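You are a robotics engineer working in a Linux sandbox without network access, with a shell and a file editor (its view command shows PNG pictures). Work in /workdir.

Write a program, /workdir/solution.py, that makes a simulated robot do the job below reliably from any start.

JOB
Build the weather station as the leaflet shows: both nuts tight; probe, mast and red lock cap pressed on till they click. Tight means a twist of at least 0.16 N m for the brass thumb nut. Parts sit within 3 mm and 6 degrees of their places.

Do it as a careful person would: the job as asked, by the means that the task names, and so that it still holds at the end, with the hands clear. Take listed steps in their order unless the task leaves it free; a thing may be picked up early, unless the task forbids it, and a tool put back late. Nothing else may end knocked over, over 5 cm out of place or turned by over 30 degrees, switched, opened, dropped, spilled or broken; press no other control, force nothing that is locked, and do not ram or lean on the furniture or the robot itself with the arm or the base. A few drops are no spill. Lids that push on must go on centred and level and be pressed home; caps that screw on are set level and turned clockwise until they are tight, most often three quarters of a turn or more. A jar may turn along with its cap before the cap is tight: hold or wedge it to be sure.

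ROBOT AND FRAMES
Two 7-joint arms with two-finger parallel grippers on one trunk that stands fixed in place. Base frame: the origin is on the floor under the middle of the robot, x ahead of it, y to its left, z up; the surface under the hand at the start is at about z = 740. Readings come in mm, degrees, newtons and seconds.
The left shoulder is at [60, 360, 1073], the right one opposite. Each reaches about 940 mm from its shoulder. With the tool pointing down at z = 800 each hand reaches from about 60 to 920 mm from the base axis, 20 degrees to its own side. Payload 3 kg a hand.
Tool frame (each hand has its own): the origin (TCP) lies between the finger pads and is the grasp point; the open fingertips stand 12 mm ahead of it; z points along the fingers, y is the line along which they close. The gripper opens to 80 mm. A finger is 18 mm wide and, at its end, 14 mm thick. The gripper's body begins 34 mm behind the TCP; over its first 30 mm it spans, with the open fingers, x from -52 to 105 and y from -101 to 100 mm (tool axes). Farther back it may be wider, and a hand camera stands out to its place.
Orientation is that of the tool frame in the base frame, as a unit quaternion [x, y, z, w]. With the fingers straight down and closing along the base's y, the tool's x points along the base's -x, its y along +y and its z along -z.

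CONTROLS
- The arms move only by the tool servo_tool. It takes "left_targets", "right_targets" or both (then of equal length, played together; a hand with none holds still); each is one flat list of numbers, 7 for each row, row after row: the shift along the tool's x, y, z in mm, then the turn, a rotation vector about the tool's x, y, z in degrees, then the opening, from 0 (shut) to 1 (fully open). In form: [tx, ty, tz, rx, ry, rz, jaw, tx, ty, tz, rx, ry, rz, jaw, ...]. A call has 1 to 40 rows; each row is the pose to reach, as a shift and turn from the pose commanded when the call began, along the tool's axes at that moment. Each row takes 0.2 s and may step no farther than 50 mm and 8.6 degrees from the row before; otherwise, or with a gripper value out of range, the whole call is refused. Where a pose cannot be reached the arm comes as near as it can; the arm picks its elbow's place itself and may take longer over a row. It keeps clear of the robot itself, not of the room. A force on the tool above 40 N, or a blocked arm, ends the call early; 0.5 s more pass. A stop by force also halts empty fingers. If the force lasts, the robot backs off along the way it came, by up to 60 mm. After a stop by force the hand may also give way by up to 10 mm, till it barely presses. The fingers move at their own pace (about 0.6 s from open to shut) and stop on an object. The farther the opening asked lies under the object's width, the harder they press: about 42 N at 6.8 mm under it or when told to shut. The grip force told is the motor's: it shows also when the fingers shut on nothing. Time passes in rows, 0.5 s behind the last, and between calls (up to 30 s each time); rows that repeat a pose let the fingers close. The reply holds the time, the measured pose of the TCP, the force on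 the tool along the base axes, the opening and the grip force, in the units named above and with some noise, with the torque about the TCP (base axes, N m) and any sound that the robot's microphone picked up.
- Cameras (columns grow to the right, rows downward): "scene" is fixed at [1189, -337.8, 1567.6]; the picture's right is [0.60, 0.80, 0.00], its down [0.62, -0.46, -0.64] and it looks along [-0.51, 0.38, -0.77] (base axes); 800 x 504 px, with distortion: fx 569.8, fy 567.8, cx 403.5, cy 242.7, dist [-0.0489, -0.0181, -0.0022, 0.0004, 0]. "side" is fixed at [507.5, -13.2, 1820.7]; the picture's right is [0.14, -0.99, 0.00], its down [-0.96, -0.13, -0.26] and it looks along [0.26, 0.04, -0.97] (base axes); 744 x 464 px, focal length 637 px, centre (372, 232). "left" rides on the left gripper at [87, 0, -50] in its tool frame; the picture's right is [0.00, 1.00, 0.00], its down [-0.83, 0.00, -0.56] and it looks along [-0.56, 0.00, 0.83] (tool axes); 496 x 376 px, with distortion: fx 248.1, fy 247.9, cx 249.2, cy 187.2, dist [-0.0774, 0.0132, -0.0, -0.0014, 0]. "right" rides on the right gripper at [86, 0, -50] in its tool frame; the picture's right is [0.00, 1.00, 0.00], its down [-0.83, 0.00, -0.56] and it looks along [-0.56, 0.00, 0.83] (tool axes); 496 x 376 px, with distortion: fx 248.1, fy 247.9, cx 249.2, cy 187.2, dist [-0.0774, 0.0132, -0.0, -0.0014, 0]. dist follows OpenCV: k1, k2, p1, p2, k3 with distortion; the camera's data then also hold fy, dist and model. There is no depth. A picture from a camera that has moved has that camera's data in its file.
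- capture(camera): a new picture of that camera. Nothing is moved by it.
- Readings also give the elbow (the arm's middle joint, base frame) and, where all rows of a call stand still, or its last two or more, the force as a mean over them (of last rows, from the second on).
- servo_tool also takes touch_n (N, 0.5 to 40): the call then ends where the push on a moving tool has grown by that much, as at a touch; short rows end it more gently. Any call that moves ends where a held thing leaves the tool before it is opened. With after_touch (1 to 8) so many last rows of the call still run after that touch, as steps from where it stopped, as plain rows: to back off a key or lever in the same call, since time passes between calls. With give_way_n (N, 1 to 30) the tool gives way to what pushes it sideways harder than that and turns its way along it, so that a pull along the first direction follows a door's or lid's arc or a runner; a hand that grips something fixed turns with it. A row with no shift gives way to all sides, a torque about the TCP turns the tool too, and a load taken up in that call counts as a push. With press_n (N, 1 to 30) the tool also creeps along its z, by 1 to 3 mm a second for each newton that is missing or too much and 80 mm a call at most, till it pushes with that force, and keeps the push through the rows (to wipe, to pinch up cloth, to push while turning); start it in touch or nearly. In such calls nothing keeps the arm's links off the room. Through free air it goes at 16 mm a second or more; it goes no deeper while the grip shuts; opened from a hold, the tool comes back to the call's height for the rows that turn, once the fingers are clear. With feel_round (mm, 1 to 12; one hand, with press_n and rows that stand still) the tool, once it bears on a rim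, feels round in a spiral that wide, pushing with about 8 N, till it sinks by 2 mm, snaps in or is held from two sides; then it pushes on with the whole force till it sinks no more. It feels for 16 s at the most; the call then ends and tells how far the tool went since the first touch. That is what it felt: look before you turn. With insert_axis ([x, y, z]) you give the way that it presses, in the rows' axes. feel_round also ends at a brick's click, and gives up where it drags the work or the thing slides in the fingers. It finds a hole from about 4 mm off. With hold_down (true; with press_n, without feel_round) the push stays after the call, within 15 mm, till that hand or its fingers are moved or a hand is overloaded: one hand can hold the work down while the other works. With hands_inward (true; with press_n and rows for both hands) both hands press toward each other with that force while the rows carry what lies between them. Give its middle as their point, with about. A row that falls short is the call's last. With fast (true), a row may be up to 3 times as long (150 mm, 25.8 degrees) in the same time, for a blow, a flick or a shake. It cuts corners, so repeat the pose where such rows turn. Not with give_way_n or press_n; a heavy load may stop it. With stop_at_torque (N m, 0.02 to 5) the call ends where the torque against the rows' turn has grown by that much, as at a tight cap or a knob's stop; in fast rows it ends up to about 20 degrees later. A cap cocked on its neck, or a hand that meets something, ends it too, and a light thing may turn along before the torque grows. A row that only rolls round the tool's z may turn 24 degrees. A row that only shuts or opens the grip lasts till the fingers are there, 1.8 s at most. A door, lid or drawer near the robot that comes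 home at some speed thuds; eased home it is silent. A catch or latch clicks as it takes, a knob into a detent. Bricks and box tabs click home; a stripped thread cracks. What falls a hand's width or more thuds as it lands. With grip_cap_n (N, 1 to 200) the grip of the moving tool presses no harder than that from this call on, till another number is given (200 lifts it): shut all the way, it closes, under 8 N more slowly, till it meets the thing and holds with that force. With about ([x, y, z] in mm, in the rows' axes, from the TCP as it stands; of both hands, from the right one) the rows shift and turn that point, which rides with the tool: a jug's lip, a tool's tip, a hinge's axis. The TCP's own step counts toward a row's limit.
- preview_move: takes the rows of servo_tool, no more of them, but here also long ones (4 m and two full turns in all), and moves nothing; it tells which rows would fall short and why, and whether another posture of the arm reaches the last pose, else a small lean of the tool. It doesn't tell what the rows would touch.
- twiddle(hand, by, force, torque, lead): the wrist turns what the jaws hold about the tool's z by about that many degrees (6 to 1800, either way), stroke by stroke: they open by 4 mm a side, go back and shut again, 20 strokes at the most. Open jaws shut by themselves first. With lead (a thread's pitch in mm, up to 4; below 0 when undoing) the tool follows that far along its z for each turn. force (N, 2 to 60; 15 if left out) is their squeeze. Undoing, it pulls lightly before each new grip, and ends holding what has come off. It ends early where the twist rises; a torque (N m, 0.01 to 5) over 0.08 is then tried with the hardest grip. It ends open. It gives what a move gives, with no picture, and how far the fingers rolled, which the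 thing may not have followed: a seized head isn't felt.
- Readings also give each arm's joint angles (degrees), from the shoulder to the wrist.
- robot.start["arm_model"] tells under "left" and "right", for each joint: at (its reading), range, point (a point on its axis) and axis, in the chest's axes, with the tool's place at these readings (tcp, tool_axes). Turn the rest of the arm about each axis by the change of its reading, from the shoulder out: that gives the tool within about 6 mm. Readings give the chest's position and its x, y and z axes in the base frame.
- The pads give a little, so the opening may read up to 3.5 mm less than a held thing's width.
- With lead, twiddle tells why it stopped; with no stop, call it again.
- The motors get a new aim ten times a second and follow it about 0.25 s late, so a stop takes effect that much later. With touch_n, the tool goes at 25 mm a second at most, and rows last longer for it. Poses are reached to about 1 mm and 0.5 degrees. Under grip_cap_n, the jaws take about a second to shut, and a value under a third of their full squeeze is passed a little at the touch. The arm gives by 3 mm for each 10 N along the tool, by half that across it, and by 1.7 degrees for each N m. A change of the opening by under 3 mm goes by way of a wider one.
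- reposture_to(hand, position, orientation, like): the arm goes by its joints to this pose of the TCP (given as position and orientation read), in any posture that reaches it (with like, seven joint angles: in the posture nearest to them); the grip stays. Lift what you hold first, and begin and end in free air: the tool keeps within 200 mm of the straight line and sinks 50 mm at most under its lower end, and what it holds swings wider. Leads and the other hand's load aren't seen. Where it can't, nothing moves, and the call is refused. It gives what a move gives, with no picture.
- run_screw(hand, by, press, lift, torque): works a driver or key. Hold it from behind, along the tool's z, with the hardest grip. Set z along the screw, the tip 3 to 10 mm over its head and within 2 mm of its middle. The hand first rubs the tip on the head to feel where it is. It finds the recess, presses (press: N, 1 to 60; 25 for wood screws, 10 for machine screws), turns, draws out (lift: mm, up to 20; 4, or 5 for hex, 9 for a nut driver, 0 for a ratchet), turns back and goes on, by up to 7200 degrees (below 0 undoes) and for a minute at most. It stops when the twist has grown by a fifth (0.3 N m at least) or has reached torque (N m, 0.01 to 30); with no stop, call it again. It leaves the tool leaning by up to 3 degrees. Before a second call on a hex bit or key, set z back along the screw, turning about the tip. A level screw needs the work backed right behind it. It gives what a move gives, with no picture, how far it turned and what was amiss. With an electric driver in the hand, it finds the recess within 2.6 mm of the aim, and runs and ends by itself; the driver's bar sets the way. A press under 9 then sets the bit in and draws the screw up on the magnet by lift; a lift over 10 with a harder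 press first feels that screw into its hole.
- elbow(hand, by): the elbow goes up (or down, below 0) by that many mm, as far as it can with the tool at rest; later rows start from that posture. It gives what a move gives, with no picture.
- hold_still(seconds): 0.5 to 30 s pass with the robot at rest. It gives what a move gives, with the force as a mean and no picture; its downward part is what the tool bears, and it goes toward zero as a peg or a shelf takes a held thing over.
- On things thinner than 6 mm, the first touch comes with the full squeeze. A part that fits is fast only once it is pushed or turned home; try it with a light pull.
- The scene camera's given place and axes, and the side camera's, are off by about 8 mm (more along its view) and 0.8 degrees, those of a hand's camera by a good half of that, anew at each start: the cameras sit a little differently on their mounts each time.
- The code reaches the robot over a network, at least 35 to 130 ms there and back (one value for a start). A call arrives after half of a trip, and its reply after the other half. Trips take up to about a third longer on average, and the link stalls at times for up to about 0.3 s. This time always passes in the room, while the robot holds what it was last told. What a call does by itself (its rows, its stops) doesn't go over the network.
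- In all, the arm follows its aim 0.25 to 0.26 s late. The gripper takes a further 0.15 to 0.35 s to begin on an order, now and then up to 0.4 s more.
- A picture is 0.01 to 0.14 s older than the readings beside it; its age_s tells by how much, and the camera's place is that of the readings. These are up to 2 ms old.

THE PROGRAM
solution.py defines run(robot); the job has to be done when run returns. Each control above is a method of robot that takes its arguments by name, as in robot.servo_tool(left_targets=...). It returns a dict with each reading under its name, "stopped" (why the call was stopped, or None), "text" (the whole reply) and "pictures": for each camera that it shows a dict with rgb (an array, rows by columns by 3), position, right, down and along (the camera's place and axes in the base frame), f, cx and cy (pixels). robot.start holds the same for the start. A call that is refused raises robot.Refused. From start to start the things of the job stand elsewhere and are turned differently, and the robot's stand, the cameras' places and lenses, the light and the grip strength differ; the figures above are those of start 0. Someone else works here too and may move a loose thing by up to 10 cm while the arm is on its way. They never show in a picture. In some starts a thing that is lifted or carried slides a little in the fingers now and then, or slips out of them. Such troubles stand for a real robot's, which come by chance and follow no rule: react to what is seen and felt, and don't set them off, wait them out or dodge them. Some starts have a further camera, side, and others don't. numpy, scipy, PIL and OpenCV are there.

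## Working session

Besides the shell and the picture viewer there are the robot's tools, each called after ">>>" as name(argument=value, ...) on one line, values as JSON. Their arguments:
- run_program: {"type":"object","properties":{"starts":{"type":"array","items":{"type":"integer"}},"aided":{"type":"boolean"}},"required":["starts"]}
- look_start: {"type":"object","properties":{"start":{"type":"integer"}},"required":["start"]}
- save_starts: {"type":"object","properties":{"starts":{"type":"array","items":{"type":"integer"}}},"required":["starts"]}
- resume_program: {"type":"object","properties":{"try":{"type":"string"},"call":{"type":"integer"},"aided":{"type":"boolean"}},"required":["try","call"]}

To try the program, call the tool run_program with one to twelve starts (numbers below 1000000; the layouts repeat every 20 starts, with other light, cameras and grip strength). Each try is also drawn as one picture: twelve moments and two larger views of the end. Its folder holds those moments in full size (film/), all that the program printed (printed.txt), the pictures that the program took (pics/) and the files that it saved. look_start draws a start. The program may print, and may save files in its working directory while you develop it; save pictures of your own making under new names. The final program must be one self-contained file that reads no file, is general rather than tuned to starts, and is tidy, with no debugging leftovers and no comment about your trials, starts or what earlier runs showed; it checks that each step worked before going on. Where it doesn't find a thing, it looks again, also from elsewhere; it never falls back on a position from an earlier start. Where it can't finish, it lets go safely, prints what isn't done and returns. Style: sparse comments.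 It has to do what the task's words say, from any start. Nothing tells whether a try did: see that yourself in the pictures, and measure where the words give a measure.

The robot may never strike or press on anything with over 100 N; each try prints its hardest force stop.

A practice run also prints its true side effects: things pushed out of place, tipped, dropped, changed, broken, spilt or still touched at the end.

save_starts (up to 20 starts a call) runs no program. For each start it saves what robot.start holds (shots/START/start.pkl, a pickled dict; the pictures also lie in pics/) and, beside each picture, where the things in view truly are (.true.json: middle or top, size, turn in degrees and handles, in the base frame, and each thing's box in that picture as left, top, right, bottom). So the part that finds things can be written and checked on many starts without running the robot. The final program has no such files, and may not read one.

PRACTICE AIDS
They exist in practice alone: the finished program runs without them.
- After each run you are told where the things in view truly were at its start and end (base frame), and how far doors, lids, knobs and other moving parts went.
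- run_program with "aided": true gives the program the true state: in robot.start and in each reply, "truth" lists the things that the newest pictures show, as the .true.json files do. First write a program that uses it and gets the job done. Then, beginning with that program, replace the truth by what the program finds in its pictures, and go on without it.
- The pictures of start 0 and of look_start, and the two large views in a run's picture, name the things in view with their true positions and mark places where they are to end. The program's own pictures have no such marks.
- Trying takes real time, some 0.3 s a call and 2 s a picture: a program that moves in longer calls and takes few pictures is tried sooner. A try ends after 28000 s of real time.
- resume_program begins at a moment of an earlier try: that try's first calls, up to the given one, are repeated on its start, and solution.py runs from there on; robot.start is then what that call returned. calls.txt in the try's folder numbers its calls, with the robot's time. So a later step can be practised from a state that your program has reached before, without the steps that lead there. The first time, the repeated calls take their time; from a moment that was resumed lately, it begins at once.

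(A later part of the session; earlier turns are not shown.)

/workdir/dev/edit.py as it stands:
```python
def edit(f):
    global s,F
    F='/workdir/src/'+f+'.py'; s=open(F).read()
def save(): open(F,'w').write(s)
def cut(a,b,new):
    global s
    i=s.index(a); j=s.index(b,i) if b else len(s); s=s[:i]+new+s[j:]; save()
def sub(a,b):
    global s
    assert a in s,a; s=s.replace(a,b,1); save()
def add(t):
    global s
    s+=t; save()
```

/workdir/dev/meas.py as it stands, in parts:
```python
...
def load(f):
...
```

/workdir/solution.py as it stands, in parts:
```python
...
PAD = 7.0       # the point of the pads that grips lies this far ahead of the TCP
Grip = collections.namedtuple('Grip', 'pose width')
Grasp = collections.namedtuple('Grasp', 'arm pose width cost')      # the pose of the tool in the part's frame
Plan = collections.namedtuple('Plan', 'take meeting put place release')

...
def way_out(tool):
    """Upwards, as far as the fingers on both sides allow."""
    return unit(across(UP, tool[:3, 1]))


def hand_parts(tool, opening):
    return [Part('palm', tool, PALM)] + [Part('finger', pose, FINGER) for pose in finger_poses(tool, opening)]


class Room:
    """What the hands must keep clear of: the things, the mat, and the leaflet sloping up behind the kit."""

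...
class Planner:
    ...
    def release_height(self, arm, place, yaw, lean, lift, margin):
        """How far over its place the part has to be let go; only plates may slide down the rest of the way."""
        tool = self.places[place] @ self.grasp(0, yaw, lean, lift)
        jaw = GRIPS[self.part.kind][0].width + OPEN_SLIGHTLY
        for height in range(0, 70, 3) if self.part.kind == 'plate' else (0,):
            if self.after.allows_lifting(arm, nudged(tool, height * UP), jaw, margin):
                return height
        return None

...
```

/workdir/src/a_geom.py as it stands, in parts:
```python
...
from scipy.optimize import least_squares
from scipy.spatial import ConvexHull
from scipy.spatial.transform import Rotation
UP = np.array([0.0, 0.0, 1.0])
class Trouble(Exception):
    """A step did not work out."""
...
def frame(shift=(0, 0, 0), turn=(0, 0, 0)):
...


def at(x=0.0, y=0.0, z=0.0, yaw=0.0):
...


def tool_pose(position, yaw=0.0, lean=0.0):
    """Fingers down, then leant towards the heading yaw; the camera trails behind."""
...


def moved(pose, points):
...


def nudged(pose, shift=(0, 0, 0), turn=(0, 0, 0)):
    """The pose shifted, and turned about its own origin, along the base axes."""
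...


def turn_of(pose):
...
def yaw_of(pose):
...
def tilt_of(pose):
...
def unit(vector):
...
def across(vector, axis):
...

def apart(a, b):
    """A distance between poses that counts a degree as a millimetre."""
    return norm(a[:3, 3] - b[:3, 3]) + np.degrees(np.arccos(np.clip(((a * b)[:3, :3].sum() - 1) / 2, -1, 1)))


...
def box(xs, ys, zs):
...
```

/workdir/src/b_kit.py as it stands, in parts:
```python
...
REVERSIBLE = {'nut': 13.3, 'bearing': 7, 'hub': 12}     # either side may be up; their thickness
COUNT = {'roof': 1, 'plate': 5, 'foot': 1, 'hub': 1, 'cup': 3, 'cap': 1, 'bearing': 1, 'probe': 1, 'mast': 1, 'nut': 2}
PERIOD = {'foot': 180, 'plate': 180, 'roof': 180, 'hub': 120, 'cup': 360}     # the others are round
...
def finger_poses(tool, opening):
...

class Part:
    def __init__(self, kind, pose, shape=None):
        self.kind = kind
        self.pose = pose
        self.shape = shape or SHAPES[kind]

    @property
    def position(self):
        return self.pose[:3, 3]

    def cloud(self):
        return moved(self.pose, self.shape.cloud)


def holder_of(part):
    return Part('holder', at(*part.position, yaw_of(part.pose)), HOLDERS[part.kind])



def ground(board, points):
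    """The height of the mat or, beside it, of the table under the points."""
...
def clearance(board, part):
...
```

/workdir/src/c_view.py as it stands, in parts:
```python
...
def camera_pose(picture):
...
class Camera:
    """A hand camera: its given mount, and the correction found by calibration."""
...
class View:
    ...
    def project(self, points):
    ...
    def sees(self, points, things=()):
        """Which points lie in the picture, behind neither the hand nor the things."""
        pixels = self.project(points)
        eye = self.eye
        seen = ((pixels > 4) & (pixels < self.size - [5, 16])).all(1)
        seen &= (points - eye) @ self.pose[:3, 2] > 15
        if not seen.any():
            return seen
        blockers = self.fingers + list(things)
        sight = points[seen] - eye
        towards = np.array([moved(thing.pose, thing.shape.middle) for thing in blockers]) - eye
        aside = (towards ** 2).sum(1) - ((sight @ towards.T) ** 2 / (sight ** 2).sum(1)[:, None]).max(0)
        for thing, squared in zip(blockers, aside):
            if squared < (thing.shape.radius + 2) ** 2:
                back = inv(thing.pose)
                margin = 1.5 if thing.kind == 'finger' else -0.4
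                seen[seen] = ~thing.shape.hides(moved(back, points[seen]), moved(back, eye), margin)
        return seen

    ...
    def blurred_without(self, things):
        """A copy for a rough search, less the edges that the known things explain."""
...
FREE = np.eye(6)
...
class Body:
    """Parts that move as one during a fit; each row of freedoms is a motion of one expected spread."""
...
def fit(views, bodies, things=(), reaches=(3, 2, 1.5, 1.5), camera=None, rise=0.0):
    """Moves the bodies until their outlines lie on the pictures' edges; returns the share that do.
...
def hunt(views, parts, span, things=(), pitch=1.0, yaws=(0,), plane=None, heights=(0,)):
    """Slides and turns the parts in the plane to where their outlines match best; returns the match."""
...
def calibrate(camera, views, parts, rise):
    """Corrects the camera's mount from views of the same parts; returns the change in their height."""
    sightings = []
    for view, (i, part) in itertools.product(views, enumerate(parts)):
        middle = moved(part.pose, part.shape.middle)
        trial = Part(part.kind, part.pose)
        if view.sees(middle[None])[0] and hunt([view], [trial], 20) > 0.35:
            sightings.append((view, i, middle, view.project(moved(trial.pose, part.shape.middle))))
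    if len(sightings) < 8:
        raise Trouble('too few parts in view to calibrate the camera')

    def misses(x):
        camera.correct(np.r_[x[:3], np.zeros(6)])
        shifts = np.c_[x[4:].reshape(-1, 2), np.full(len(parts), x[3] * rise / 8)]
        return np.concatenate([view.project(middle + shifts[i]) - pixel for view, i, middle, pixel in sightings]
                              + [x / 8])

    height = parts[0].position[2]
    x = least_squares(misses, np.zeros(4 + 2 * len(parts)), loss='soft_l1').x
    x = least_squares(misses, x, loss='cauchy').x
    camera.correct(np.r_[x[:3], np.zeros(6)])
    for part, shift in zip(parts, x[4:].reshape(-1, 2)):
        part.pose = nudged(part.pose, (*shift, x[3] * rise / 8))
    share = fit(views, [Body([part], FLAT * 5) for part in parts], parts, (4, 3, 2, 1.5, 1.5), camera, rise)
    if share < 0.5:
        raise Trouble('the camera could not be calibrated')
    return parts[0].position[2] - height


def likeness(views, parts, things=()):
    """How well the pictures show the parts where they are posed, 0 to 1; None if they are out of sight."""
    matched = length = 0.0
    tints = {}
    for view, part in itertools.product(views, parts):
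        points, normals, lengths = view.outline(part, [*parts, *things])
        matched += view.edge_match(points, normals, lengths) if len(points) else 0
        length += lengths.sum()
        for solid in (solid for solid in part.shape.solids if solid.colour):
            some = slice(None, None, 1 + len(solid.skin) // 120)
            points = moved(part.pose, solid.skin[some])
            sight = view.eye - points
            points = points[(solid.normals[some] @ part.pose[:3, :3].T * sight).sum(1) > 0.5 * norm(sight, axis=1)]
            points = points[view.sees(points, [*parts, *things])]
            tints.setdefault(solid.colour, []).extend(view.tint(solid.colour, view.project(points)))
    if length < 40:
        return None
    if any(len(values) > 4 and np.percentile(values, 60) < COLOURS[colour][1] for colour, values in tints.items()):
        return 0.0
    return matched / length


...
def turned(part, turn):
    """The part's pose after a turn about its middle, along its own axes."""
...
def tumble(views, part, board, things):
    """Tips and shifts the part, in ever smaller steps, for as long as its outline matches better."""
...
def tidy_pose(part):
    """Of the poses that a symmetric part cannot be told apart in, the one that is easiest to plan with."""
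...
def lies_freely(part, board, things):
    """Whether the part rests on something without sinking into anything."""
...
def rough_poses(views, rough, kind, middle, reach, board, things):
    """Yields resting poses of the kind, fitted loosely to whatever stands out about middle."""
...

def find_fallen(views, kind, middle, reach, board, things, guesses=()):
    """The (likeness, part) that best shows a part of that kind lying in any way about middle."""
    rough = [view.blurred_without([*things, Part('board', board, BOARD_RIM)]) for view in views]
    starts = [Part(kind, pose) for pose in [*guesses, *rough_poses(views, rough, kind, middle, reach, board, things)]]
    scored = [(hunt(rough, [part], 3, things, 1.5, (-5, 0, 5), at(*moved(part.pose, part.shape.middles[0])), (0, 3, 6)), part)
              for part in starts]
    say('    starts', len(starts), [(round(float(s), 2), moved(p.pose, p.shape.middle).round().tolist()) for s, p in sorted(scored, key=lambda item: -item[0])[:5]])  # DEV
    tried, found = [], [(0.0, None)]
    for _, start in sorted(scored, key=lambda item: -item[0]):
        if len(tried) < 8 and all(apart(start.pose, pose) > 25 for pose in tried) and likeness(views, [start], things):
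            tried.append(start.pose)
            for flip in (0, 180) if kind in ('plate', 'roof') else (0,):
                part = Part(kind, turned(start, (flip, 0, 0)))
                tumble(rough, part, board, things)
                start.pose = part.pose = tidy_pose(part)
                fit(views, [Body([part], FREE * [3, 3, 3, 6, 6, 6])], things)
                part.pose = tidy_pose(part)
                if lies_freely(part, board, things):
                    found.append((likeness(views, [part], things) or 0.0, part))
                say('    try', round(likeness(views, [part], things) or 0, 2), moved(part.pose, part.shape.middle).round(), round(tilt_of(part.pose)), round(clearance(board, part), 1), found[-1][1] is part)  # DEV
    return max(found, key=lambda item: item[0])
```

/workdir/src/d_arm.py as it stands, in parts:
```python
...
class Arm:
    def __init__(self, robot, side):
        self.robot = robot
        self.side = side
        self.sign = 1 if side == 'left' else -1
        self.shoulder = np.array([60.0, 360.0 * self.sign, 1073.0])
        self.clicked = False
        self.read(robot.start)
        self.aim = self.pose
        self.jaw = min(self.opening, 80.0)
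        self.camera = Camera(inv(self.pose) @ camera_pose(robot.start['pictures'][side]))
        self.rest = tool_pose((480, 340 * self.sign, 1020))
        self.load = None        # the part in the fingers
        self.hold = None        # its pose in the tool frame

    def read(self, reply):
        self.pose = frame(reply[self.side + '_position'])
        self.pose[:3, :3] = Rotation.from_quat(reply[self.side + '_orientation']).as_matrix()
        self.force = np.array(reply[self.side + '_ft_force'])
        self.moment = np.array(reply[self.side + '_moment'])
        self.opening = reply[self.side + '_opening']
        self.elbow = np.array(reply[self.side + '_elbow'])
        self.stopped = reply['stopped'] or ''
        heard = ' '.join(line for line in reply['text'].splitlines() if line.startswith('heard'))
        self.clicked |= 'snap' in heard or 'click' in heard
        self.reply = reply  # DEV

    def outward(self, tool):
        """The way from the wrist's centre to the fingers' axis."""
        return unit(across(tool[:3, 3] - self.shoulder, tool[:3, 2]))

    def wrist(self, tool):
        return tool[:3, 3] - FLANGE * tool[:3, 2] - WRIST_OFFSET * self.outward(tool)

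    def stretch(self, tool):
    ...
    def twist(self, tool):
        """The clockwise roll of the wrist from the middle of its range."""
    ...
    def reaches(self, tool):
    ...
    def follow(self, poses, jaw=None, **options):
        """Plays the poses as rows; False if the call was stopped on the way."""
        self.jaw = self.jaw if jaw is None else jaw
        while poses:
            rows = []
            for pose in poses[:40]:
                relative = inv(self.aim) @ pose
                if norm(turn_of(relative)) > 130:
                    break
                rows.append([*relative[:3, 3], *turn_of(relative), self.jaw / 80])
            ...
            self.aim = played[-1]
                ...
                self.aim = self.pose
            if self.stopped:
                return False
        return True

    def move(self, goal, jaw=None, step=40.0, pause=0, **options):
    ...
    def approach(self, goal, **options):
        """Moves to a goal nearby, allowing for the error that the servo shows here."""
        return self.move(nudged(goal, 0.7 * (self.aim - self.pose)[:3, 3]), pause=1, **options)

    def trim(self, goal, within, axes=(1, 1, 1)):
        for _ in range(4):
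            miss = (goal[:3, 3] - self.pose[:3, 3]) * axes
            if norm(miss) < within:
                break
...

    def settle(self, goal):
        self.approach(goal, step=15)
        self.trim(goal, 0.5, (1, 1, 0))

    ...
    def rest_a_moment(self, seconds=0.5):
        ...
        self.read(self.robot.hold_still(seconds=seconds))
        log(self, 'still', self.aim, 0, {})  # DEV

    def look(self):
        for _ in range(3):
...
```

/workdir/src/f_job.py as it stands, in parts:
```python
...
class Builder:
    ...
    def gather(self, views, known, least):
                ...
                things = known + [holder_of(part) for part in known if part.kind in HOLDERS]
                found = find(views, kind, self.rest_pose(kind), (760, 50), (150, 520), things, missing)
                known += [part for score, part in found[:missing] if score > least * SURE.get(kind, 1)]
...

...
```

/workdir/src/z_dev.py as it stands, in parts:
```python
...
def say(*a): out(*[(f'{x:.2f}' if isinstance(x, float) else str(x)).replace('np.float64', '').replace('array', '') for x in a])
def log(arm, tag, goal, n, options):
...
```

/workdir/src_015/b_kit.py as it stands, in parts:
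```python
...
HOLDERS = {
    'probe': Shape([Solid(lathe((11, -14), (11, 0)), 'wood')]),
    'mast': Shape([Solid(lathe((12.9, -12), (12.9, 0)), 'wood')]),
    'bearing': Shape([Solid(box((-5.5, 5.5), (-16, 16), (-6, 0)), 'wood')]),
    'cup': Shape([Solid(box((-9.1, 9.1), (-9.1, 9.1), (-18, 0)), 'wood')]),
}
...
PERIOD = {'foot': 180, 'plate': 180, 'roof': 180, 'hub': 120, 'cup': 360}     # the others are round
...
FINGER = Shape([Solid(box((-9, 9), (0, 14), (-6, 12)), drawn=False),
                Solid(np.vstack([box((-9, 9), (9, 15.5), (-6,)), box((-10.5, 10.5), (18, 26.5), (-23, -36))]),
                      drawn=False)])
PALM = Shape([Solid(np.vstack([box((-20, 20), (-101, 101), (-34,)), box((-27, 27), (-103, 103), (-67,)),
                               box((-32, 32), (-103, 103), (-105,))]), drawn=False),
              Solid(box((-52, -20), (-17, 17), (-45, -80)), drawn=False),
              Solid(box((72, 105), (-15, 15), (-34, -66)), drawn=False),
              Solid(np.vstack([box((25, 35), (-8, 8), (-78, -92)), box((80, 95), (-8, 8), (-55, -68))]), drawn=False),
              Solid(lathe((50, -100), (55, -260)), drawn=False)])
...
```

View /tmp/a.png

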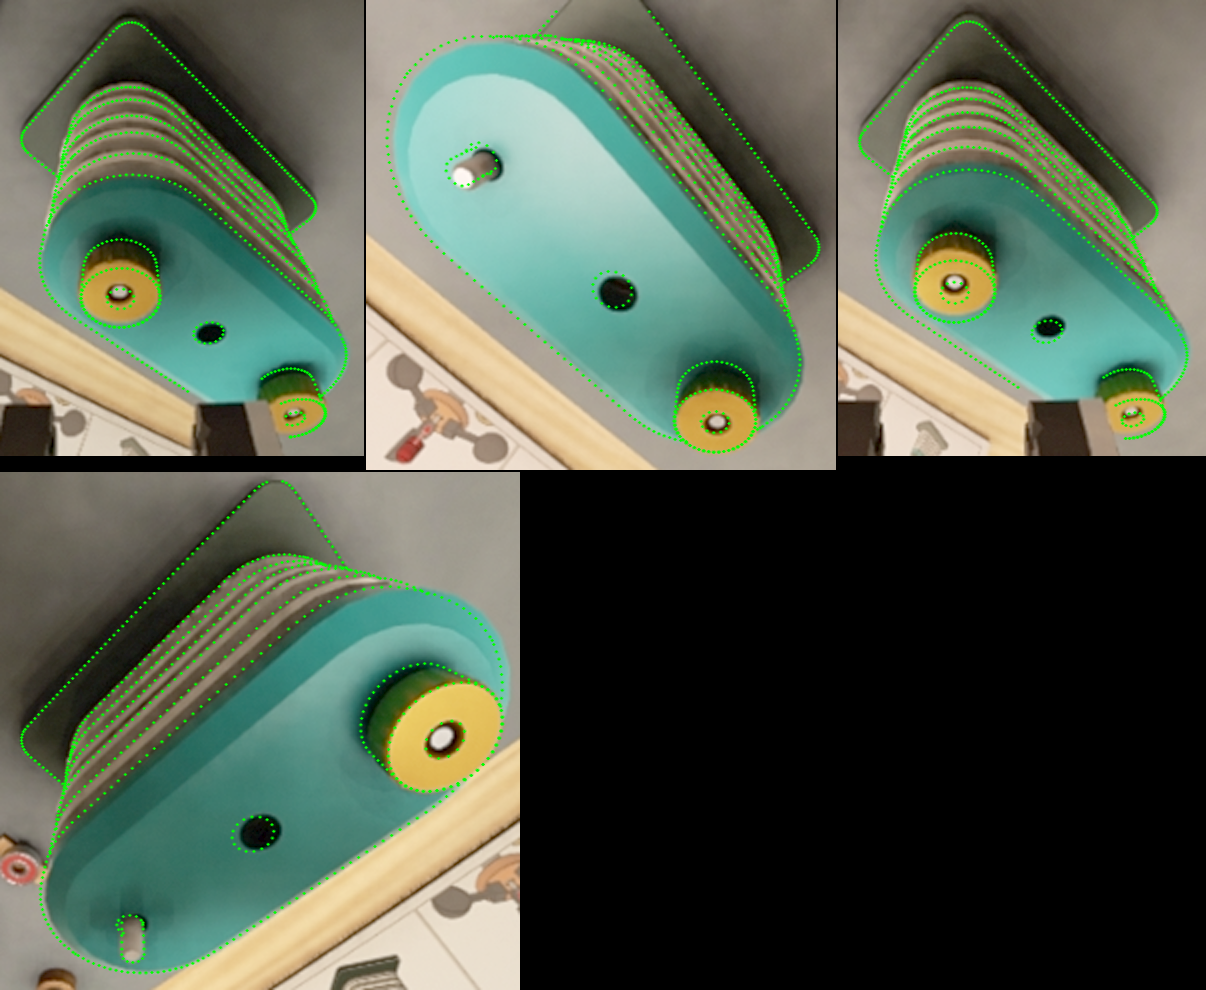

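```bash
cd /workdir; cp -r src src_020; cat > /tmp/e1.py <<'E'
exec(open('/workdir/dev/edit.py').read())
edit('a_geom')
sub('''def apart(a, b):''','''def limited(vector, length):
    return vector * min(1.0, length / (norm(vector) + 1e-9))


def at_height(pose, height):
    return nudged(pose, (height - pose[2, 3]) * UP)


def levelled(pose):
    return at(*pose[:3, 3], yaw_of(pose))


def apart(a, b):''')
edit('b_kit')
sub('''    return Part('holder', at(*part.position, yaw_of(part.pose)), HOLDERS[part.kind])


''','''    return Part('holder', levelled(part.pose), HOLDERS[part.kind])

''')
sub('''    def cloud(self):
''','''    @property
    def middle(self):
        return moved(self.pose, self.shape.middle)

    def cloud(self):
''')
sub('''class Part:
''','''def hand_parts(tool, opening):
    return [Part('palm', tool, PALM)] + [Part('finger', pose, FINGER) for pose in finger_poses(tool, opening)]


class Part:
''')
s=s.rstrip()+'\n'; save()
edit('c_view')
sub('''        for solid in (solid for solid in part.shape.solids if solid.colour):
''','''        for solid in (solid for solid in part.shape.solids if solid.colour and len(parts) < 3):
''')
sub('''        middle = moved(part.pose, part.shape.middle)
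        trial = Part(part.kind, part.pose)
        if view.sees(middle[None])[0] and hunt([view], [trial], 20) > 0.35:
            sightings.append((view, i, middle, view.project(moved(trial.pose, part.shape.middle))))
''','''        trial = Part(part.kind, part.pose)
        if view.sees(part.middle[None])[0] and hunt([view], [trial], 20) > 0.35:
            sightings.append((view, i, part.middle, view.project(trial.middle)))
''')
sub("np.array([moved(thing.pose, thing.shape.middle) for thing in blockers])","np.array([thing.middle for thing in blockers])")
cut('def find_fallen(',None,'''def find_fallen(views, kind, middle, reach, board, things, guesses=(), shelves=()):
    """The (likeness, part) that best shows a part of that kind lying in any way about middle.

    Shelves are points on other things that it may have landed on.
    """
    rough = [view.blurred_without([*things, Part('board', board, BOARD_RIM)]) for view in views]
    poses = [*guesses, *rough_poses(views, rough, kind, middle, reach, board, things)]
    for shelf in shelves:
        poses += rough_poses([], rough, kind, shelf[:2], 64, at_height(board, shelf[2]), things)
    starts = [Part(kind, pose) for pose in poses]
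    scores = [hunt(rough, [part], 3, things, 1.5, (-5, 0, 5), at(*moved(part.pose, part.shape.middles[0])), (0, 3, 6))
              for part in starts]
    say('    starts', len(starts), [(round(float(scores[i]), 2), starts[i].middle.round().tolist()) for i in np.argsort(scores)[::-1][:5]])  # DEV
    tried, found = [], [(0.0, None)]
    for start in (starts[i] for i in np.argsort(scores)[::-1]):
        if len(tried) < 8 and all(apart(start.pose, pose) > 25 for pose in tried) and likeness(views, [start], things):
            tried.append(start.pose)
            for flip in (0, 180) if kind in LOUVRES else (0,):
                part = Part(kind, turned(start, (flip, 0, 0)))
                tumble(rough, part, board, things)
                start.pose = part.pose = tidy_pose(part)
                fit(views, [Body([part], FREE * [3, 3, 3, 6, 6, 6])], things)
                part.pose = tidy_pose(part)
                if lies_freely(part, board, things):
                    found.append((likeness(views, [part], things) or 0.0, part))
                say('    try', round(likeness(views, [part], things) or 0, 2), part.middle.round(), round(tilt_of(part.pose)), round(clearance(board, part), 1), found[-1][1] is part)  # DEV
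    return max(found, key=lambda item: item[0])
''')
edit('b_kit')
sub("COUNT = {","LOUVRES = ('plate', 'roof')\nCOUNT = {")

edit('d_arm')
sub('''        self.hold = None        # its pose in the tool frame
''','''        self.hold = None        # its pose in the tool frame
        self.width = None       # the opening when it was gripped
        self.read(robot.start)
        self.aim = self.pose
        self.jaw = min(self.opening, 80.0)
        self.camera = Camera(inv(self.pose) @ camera_pose(robot.start['pictures'][side]))
''')
sub('''        self.read(robot.start)
        self.aim = self.pose
        self.jaw = min(self.opening, 80.0)
        self.camera = Camera(inv(self.pose) @ camera_pose(robot.start['pictures'][side]))
        self.rest''','''        self.rest''')
sub('''        self.reply = reply  # DEV
''','''        self.reply = reply  # DEV
        if self.load:
            self.load.pose = self.pose @ self.hold

    def check_load(self):
        if self.load and self.opening < self.width - max(3, self.width / 8):
            kind, self.load = self.load.kind, None
            raise Trouble(f'the {kind} slipped out of the fingers')
''')
sub('''            if self.stopped:
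                return False
        return True
''','''            self.check_load()
            if self.stopped:
                return False
        return True

    def resync(self):
        """Calls that yield to forces move the commanded pose; in free air it lies close to the measured one."""
        error = inv(self.pose) @ self.aim
        self.aim = self.pose @ frame(limited(error[:3, 3], 1.2), limited(turn_of(error), 0.6))
''')
sub('''        return self.move(nudged(goal, 0.7 * (self.aim - self.pose)[:3, 3]), pause=1, **options)
''','''        self.resync()
        return self.move(nudged(goal, 0.6 * (self.aim - self.pose)[:3, 3]), pause=1, **options)
''')
sub('''    def trim(self, goal, within, axes=(1, 1, 1)):
        for _ in range(4):
''','''    def trim(self, goal, within, axes=(1, 1, 1)):
        for _ in range(3):
''')
sub("self.trim(goal, 0.5, (1, 1, 0))","self.trim(goal, 0.6, (1, 1, 0))")
sub('''        log(self, 'still', self.aim, 0, {})  # DEV
''','''        log(self, 'still', self.aim, 0, {})  # DEV
        self.check_load()
''')
s=s.rstrip()+'\n'; save()
E
python3 /tmp/e1.py
cat > src/e_plan.py <<'E'


# ---------------------------------------------------------------- room to move

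SIDE = 545.0    # the hands stay within this of the robot's middle, clear of the walls
PAD = 7.0       # the point of the pads that grips lies this far ahead of the TCP
Grip = collections.namedtuple('Grip', 'pose width')
Grasp = collections.namedtuple('Grasp', 'arm pose width')       # the pose of the tool in the part's frame

# The part is taken, passed on at the meeting pose if there is one, and let go this high over its place.
Plan = collections.namedtuple('Plan', 'take meeting put place release')

# A part is fitted by its first grip; the others serve to pass it from hand to hand.
LOUVRE_GRIPS = [Grip(at(x, 0, 6 if x else 8), 58) for x in (0, -27, 27)]
GRIPS = {
    'plate': LOUVRE_GRIPS,
    'roof': LOUVRE_GRIPS,
    'nut': [Grip(at(z=8), 22.5)],
    'probe': [Grip(at(z=33.5), 15), Grip(at(z=6), 15)],
    'mast': [Grip(at(z=33), 17.6), Grip(at(z=6), 17.6)],
    'bearing': [Grip(at(z=4.5), 22)],
    'hub': [Grip(at(z=8), 51.5)],
    'cup': [Grip(at(z=8), 12), Grip(frame((46.5, -3, 7), (90, 0, 0)), 35.5)],
    'cap': [Grip(at(z=19), 15)],
}
LEANS = range(-174, 181, 6)
LIFTS = (0, 1.5, 3, 4.5)
OPEN_WIDE, OPEN_SLIGHTLY = 16, 7
STAND_OFF = 70.0


def way_out(tool):
    """Upwards, as far as the fingers on both sides allow."""
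    return unit(across(UP, tool[:3, 1]))


class Room:
    """What the hands must keep clear of: the things, the ground, and the leaflet sloping up behind the kit."""

    def __init__(self, things, board, back):
        self.cloud = np.vstack([np.zeros((0, 3))] + [thing.cloud() for thing in things])
        self.board = board
        self.back = back

    def near(self, pose, radius):
        return moved(inv(pose), self.cloud[((self.cloud - pose[:3, 3]) ** 2).sum(1) < radius ** 2])

    def over_ground(self, points):
        return points[:, 2] - ground(self.board, points)

    def for_fingers(self, tool, jaw):
        local = self.near(tool, 95)
        local[:, 1] = np.abs(local[:, 1]) - jaw / 2
        lowest = min(self.over_ground(moved(pose, FINGER.cloud)).min() for pose in finger_poses(tool, jaw))
        return min(FINGER.gap(local), lowest - 1)

    def for_palm(self, arm, tool):
        palm = moved(tool, PALM.cloud[::3])
        height = palm[:, 2] - self.board[2, 3]
        wrist = arm.wrist(tool)
        behind = min(norm(self.cloud - wrist, axis=1).min(initial=200), wrist[2] - self.board[2, 3]) - 70
        return min(PALM.gap(self.near(tool, 260)), height.min(), behind, SIDE - np.abs(palm[:, 1]).max(),
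                   (self.back + 0.62 * height - palm[:, 0]).min() + 6)

    def for_part(self, part, pose):
        return min(part.shape.gap(self.near(pose, part.shape.radius * 2 + 30)),
                   self.over_ground(moved(pose, part.shape.cloud)).min())

    def allows(self, arm, tool, jaw, margin, finger_margin=1.5):
        return self.for_fingers(tool, jaw) >= finger_margin and self.for_palm(arm, tool) >= margin

    def allows_lifting(self, arm, tool, jaw, margin, finger_margin=1.5):
        out = way_out(tool)
        return all(self.allows(arm, nudged(tool, out * min(up, 45) + UP * max(up - 45, 0)), jaw, margin, finger_margin)
                   for up in (0, 12, 28, 50, 80, 115, 150))

    def allows_passing(self, arm, tool, jaw):
        if arm.load and self.for_part(arm.load, tool @ arm.hold) < 12:
            return False
        return self.allows(arm, tool, jaw, 14, 12)


def effort(arm, tool):
    aside = tool[:3, 2] @ unit(np.cross(UP, tool[:3, 3] - arm.shoulder))
    return ((max(arm.stretch(tool) - 690, 0) / 5) ** 2 + abs(arm.twist(tool) + 30 * arm.sign) / 15
            + (180 - tilt_of(tool)) / 4 + 10 * abs(aside))


def can_work(arm, tool, steepness):
    """Whether the arm can come down on the pose, its fingers sloping down that much and closing about level."""
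    return (-tool[2, 2] > steepness and abs(tool[2, 1]) < 0.45
            and arm.reaches(tool) and arm.reaches(nudged(tool, 50 * UP)))


def free_spots(part, room):
    """Places to put the part down as it is turned now, the roomiest first."""
    points = moved(room.board, box(range(-400, 401, 25), range(-110, 111, 22), (0,)))
    space = cKDTree(room.cloud[::3, :2]).query(points[:, :2])[0] - part.shape.radius
    order = np.argsort(norm(points - part.position, axis=1) / 12 - np.minimum(space, 60))
    offset = np.r_[part.middle[:2], part.cloud()[:, 2].min()]
    return [nudged(part.pose, points[i] - offset) for i in order if space[i] > 8]


class Planner:
    """Finds the easiest way to take a part to one of the places.

    Before and after are the rooms with and without the part; whim varies the choice after a failure.
    """

    def __init__(self, arms, part, places, before, after, whim=0):
        self.arms, self.part, self.places, self.before, self.after = arms, part, places, before, after
        self.grips = GRIPS[part.kind]
        self.yaws = (0, 180) if part.kind in (*LOUVRES, 'cup') else range(-180, 180, 15)
        chance = np.random.default_rng(whim)
        self.luck = functools.cache(lambda *key: chance.uniform(0, 3 * whim))
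        self.grasp = functools.cache(self.grasp)
        self.can_take = functools.cache(self.can_take)
        self.release_height = functools.cache(self.release_height)

    def plan(self):
        margins = (4,) if self.part.kind == 'plate' else (8, 3)
        for method, margin in itertools.product((self.direct, self.handover), margins):
            plan = method(margin)
            if plan:
                return plan
        return None

    def grasp(self, grip, yaw, lean, lift):
        return self.grips[grip].pose @ tool_pose((0, 0, 0), yaw, lean) @ at(z=-PAD - lift)

    def headings(self, arm, pose, grip, lean, steepness):
        """The (cost, yaw) with which the arm gets at the part at that pose."""
        tools = ((yaw, pose @ self.grasp(grip, yaw, lean, 0)) for yaw in self.yaws)
        return [(effort(arm, tool) + 40 * abs(tool[2, 1]) + self.luck(arm, grip, yaw, lean), yaw)
                for yaw, tool in tools if can_work(arm, tool, steepness)]

    def can_take(self, arm, grip, yaw, lean, lift, margin):
        tool = self.part.pose @ self.grasp(grip, yaw, lean, lift)
        width = self.grips[grip].width
        return (self.after.for_fingers(tool, width) >= 1.5 and self.before.for_fingers(tool, width + 3) >= 0
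                and self.before.allows_lifting(arm, tool, width + OPEN_WIDE, margin))

    def release_height(self, arm, place, yaw, lean, lift, margin):
        """How far over its place the part has to be let go; only plates may slide down the rest of the way."""
        tool = self.places[place] @ self.grasp(0, yaw, lean, lift)
        for height in range(0, 70, 3) if self.part.kind == 'plate' else (0,):
            if self.after.allows_lifting(arm, nudged(tool, height * UP), self.grips[0].width + OPEN_SLIGHTLY, margin):
                return height
        return None

    def direct(self, margin):
        options = []
        for arm, lean in itertools.product(self.arms, LEANS):
            takes = self.headings(arm, self.part.pose, 0, lean, 0.62)
            for place, pose in enumerate(self.places if takes else ()):
                options += [(a + b + 2 * lift + 8 * (lean < 0), arm.side, arm, lean, lift, yaw, place, put_yaw)
                            for b, put_yaw in self.headings(arm, pose, 0, lean, -0.15) for a, yaw in takes
                            if (yaw - put_yaw) % PERIOD.get(self.part.kind, 15) == 0 for lift in LIFTS]
        for cost, _, arm, lean, lift, yaw, place, put_yaw in sorted(options):
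            if self.can_take(arm, 0, yaw, lean, lift, margin):
                release = self.release_height(arm, place, put_yaw, lean, lift, margin)
                if release is not None:
                    grasp = Grasp(arm, self.grasp(0, yaw, lean, lift), self.grips[0].width)
                    say('direct', arm.side, 'lean', lean, 'lift', lift, 'yaw', yaw, put_yaw, 'release', release, 'cost', cost)  # DEV
                    return Plan(grasp, None, grasp, self.places[place] @ at(yaw=put_yaw - yaw), release)
        return None

    def takes(self, arm, margin):
        """The (cost, grasp) for picking the part up by one of its other grips."""
        for grip, lean in itertools.product(range(1, len(self.grips)), LEANS[1::2]):
            for cost, yaw in self.headings(arm, self.part.pose, grip, lean, 0.62):
                lift = next((lift for lift in LIFTS if self.can_take(arm, grip, yaw, lean, lift, margin)), None)
                if lift is not None:
                    yield cost + 2 * lift, Grasp(arm, self.grasp(grip, yaw, lean, lift), self.grips[grip].width)

    def puts(self, arm, margin):
        """The (cost, grasp, place, release) for fitting the part, the best for each grasp."""
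        period = PERIOD.get(self.part.kind, 15)
        for lean, yaw in itertools.product(LEANS[1::2], (0, 180)):
            options = sorted((cost, place, put_yaw) for place, pose in enumerate(self.places)
                             for cost, put_yaw in self.headings(arm, pose, 0, lean, 0.5) if (yaw - put_yaw) % period == 0)
            for cost, place, put_yaw in options:
                release = self.release_height(arm, place, put_yaw, lean, 0, margin)
                if release is not None:
                    grasp = Grasp(arm, self.grasp(0, yaw, lean, 0), self.grips[0].width)
                    yield cost + release / 4, grasp, self.places[place] @ at(yaw=put_yaw - yaw), release
                    break

    def hands_gap(self, take, put):
        """How far the hands stay apart as the one comes in and the other draws back."""
        room = Room(hand_parts(inv(put.pose) @ take.pose, take.width + OPEN_WIDE), at(z=-1000), np.inf)
        part = Room([Part(self.part.kind, inv(put.pose))], at(z=-1000), np.inf)
        if min(part.for_fingers(at(z=-back), put.width + 3) for back in (0, 15, 30)) < 0:
            return 0.0
        return min(3 * room.for_fingers(at(), put.width + OPEN_WIDE), PALM.gap(room.cloud))

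    def handover(self, margin):
        turns = [frame(turn=turn) for turn in Rotation.random(900, random_state=0).as_rotvec(degrees=True)]

        @functools.cache
        def efforts(arm, pose):
            tools = [nudged(turn, (660, 0, 900)) @ np.reshape(pose, (4, 4)) for turn in turns]
            return np.array([effort(arm, tool) if tool[2, 2] < 0.1 and tool[1, 2] * arm.sign < 0.1
                             and arm.reaches(tool) and abs(arm.twist(tool)) < 125 else np.inf for tool in tools])

        options = []
        for giver, taker in (self.arms, self.arms[::-1]):
            takes = sorted(self.takes(giver, margin), key=lambda item: item[0])[:14]
            for (b, put, place, release), (a, take) in itertools.product(self.puts(taker, margin) if takes else (), takes):
                gap = self.hands_gap(take, put)
                if gap > 14:
                    costs = efforts(giver, tuple(take.pose.flat)) + efforts(taker, tuple(put.pose.flat))
                    options += [(a + b + costs[i] - gap, Plan(take, turns[i], put, place, release))
                                for i in np.argsort(costs)[:4] if np.isfinite(costs[i])]
        for cost, plan in sorted(options, key=lambda item: item[0])[:40]:
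            meeting = self.meeting(plan)
            if meeting is not None:
                say('handover', plan.take.arm.side, 'cost', cost, 'gap', self.hands_gap(plan.take, plan.put), 'at', meeting[:3, 3], (meeting @ plan.take.pose)[:3, 2], (meeting @ plan.put.pose)[:3, 2])  # DEV
                return plan._replace(meeting=meeting)
        return None

    def meeting(self, plan):
        """The lowest place over the mat where both hands have room for the part, turned as planned."""
        for height, x, y in itertools.product(range(60, 300, 30), (-60, -95), (-170, 170, -240, 240, -90, 90, 0)):
            pose = nudged(plan.meeting, moved(self.after.board, np.array([y, x, height])))
            tools = [(grasp, pose @ grasp.pose @ at(z=-back)) for grasp in (plan.take, plan.put) for back in (0, STAND_OFF)]
            if (all(grasp.arm.reaches(tool) and grasp.arm.stretch(tool) < 690 for grasp, tool in tools)
                    and self.after.for_part(self.part, pose) > 20
                    and all(self.after.allows_lifting(grasp.arm, tool, 80, 20, 20) for grasp, tool in tools)):
                return pose
        return None

    def aside(self):
        """A grasp of any sort, and a free spot to take the part to; None if there is none."""
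        centre, cloud = moved(self.part.pose, self.part.shape.middles[0]), self.part.cloud()
        options = []
        for yaw, lean, offset in itertools.product(range(0, 360, 15), (0, -18, 18, -36), (0, -8, 8, -25, 25)):
            tool = tool_pose(centre, yaw, lean) @ at(offset, 0, -PAD)
            x, y, z = moved(inv(tool), cloud).T
            between = y[(np.abs(x) < 9) & (z > -6) & (z < 12)]
            if len(between) > 20 and 7 < np.ptp(between) < 62 and np.ptp(y[np.abs(x) < 3 + np.abs(x).min()]) > np.ptp(between) - 3:
                tool = tool @ at(0, (between.min() + between.max()) / 2)
                options += [(effort(arm, tool) + np.ptp(between) / 2 + abs(offset) / 2 + 2 * lift + self.luck(arm, yaw),
                             Grasp(arm, inv(self.part.pose) @ tool @ at(z=-lift), np.ptp(between)))
                            for arm in self.arms if can_work(arm, tool, 0.62) for lift in LIFTS]
        spots = free_spots(self.part, self.after)
        for _, grasp in sorted(options, key=lambda item: item[0]):
            if (self.after.for_fingers(self.part.pose @ grasp.pose, grasp.width) >= 0.5
                    and self.after.allows_lifting(grasp.arm, self.part.pose @ grasp.pose, grasp.width + OPEN_WIDE, 3, 0.5)):
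                spot = clear_spot(spots, grasp, self.after)
                if spot is not None:
                    say('aside', grasp.arm.side, grasp.width, spot[:3, 3])  # DEV
                    return Plan(grasp, None, None, spot, 0)
        return None


def clear_spot(spots, grasp, room):
    for spot in spots:
        tool = spot @ grasp.pose
        if (grasp.arm.reaches(tool) and grasp.arm.stretch(tool) < 690
                and room.allows_lifting(grasp.arm, nudged(tool, 3 * UP), grasp.width + OPEN_WIDE, 3)):
            return spot
    return None
E
sed -i 's/from scipy.spatial import ConvexHull/from scipy.spatial import ConvexHull, cKDTree/' src/a_geom.py
```

```text
(no output)
```

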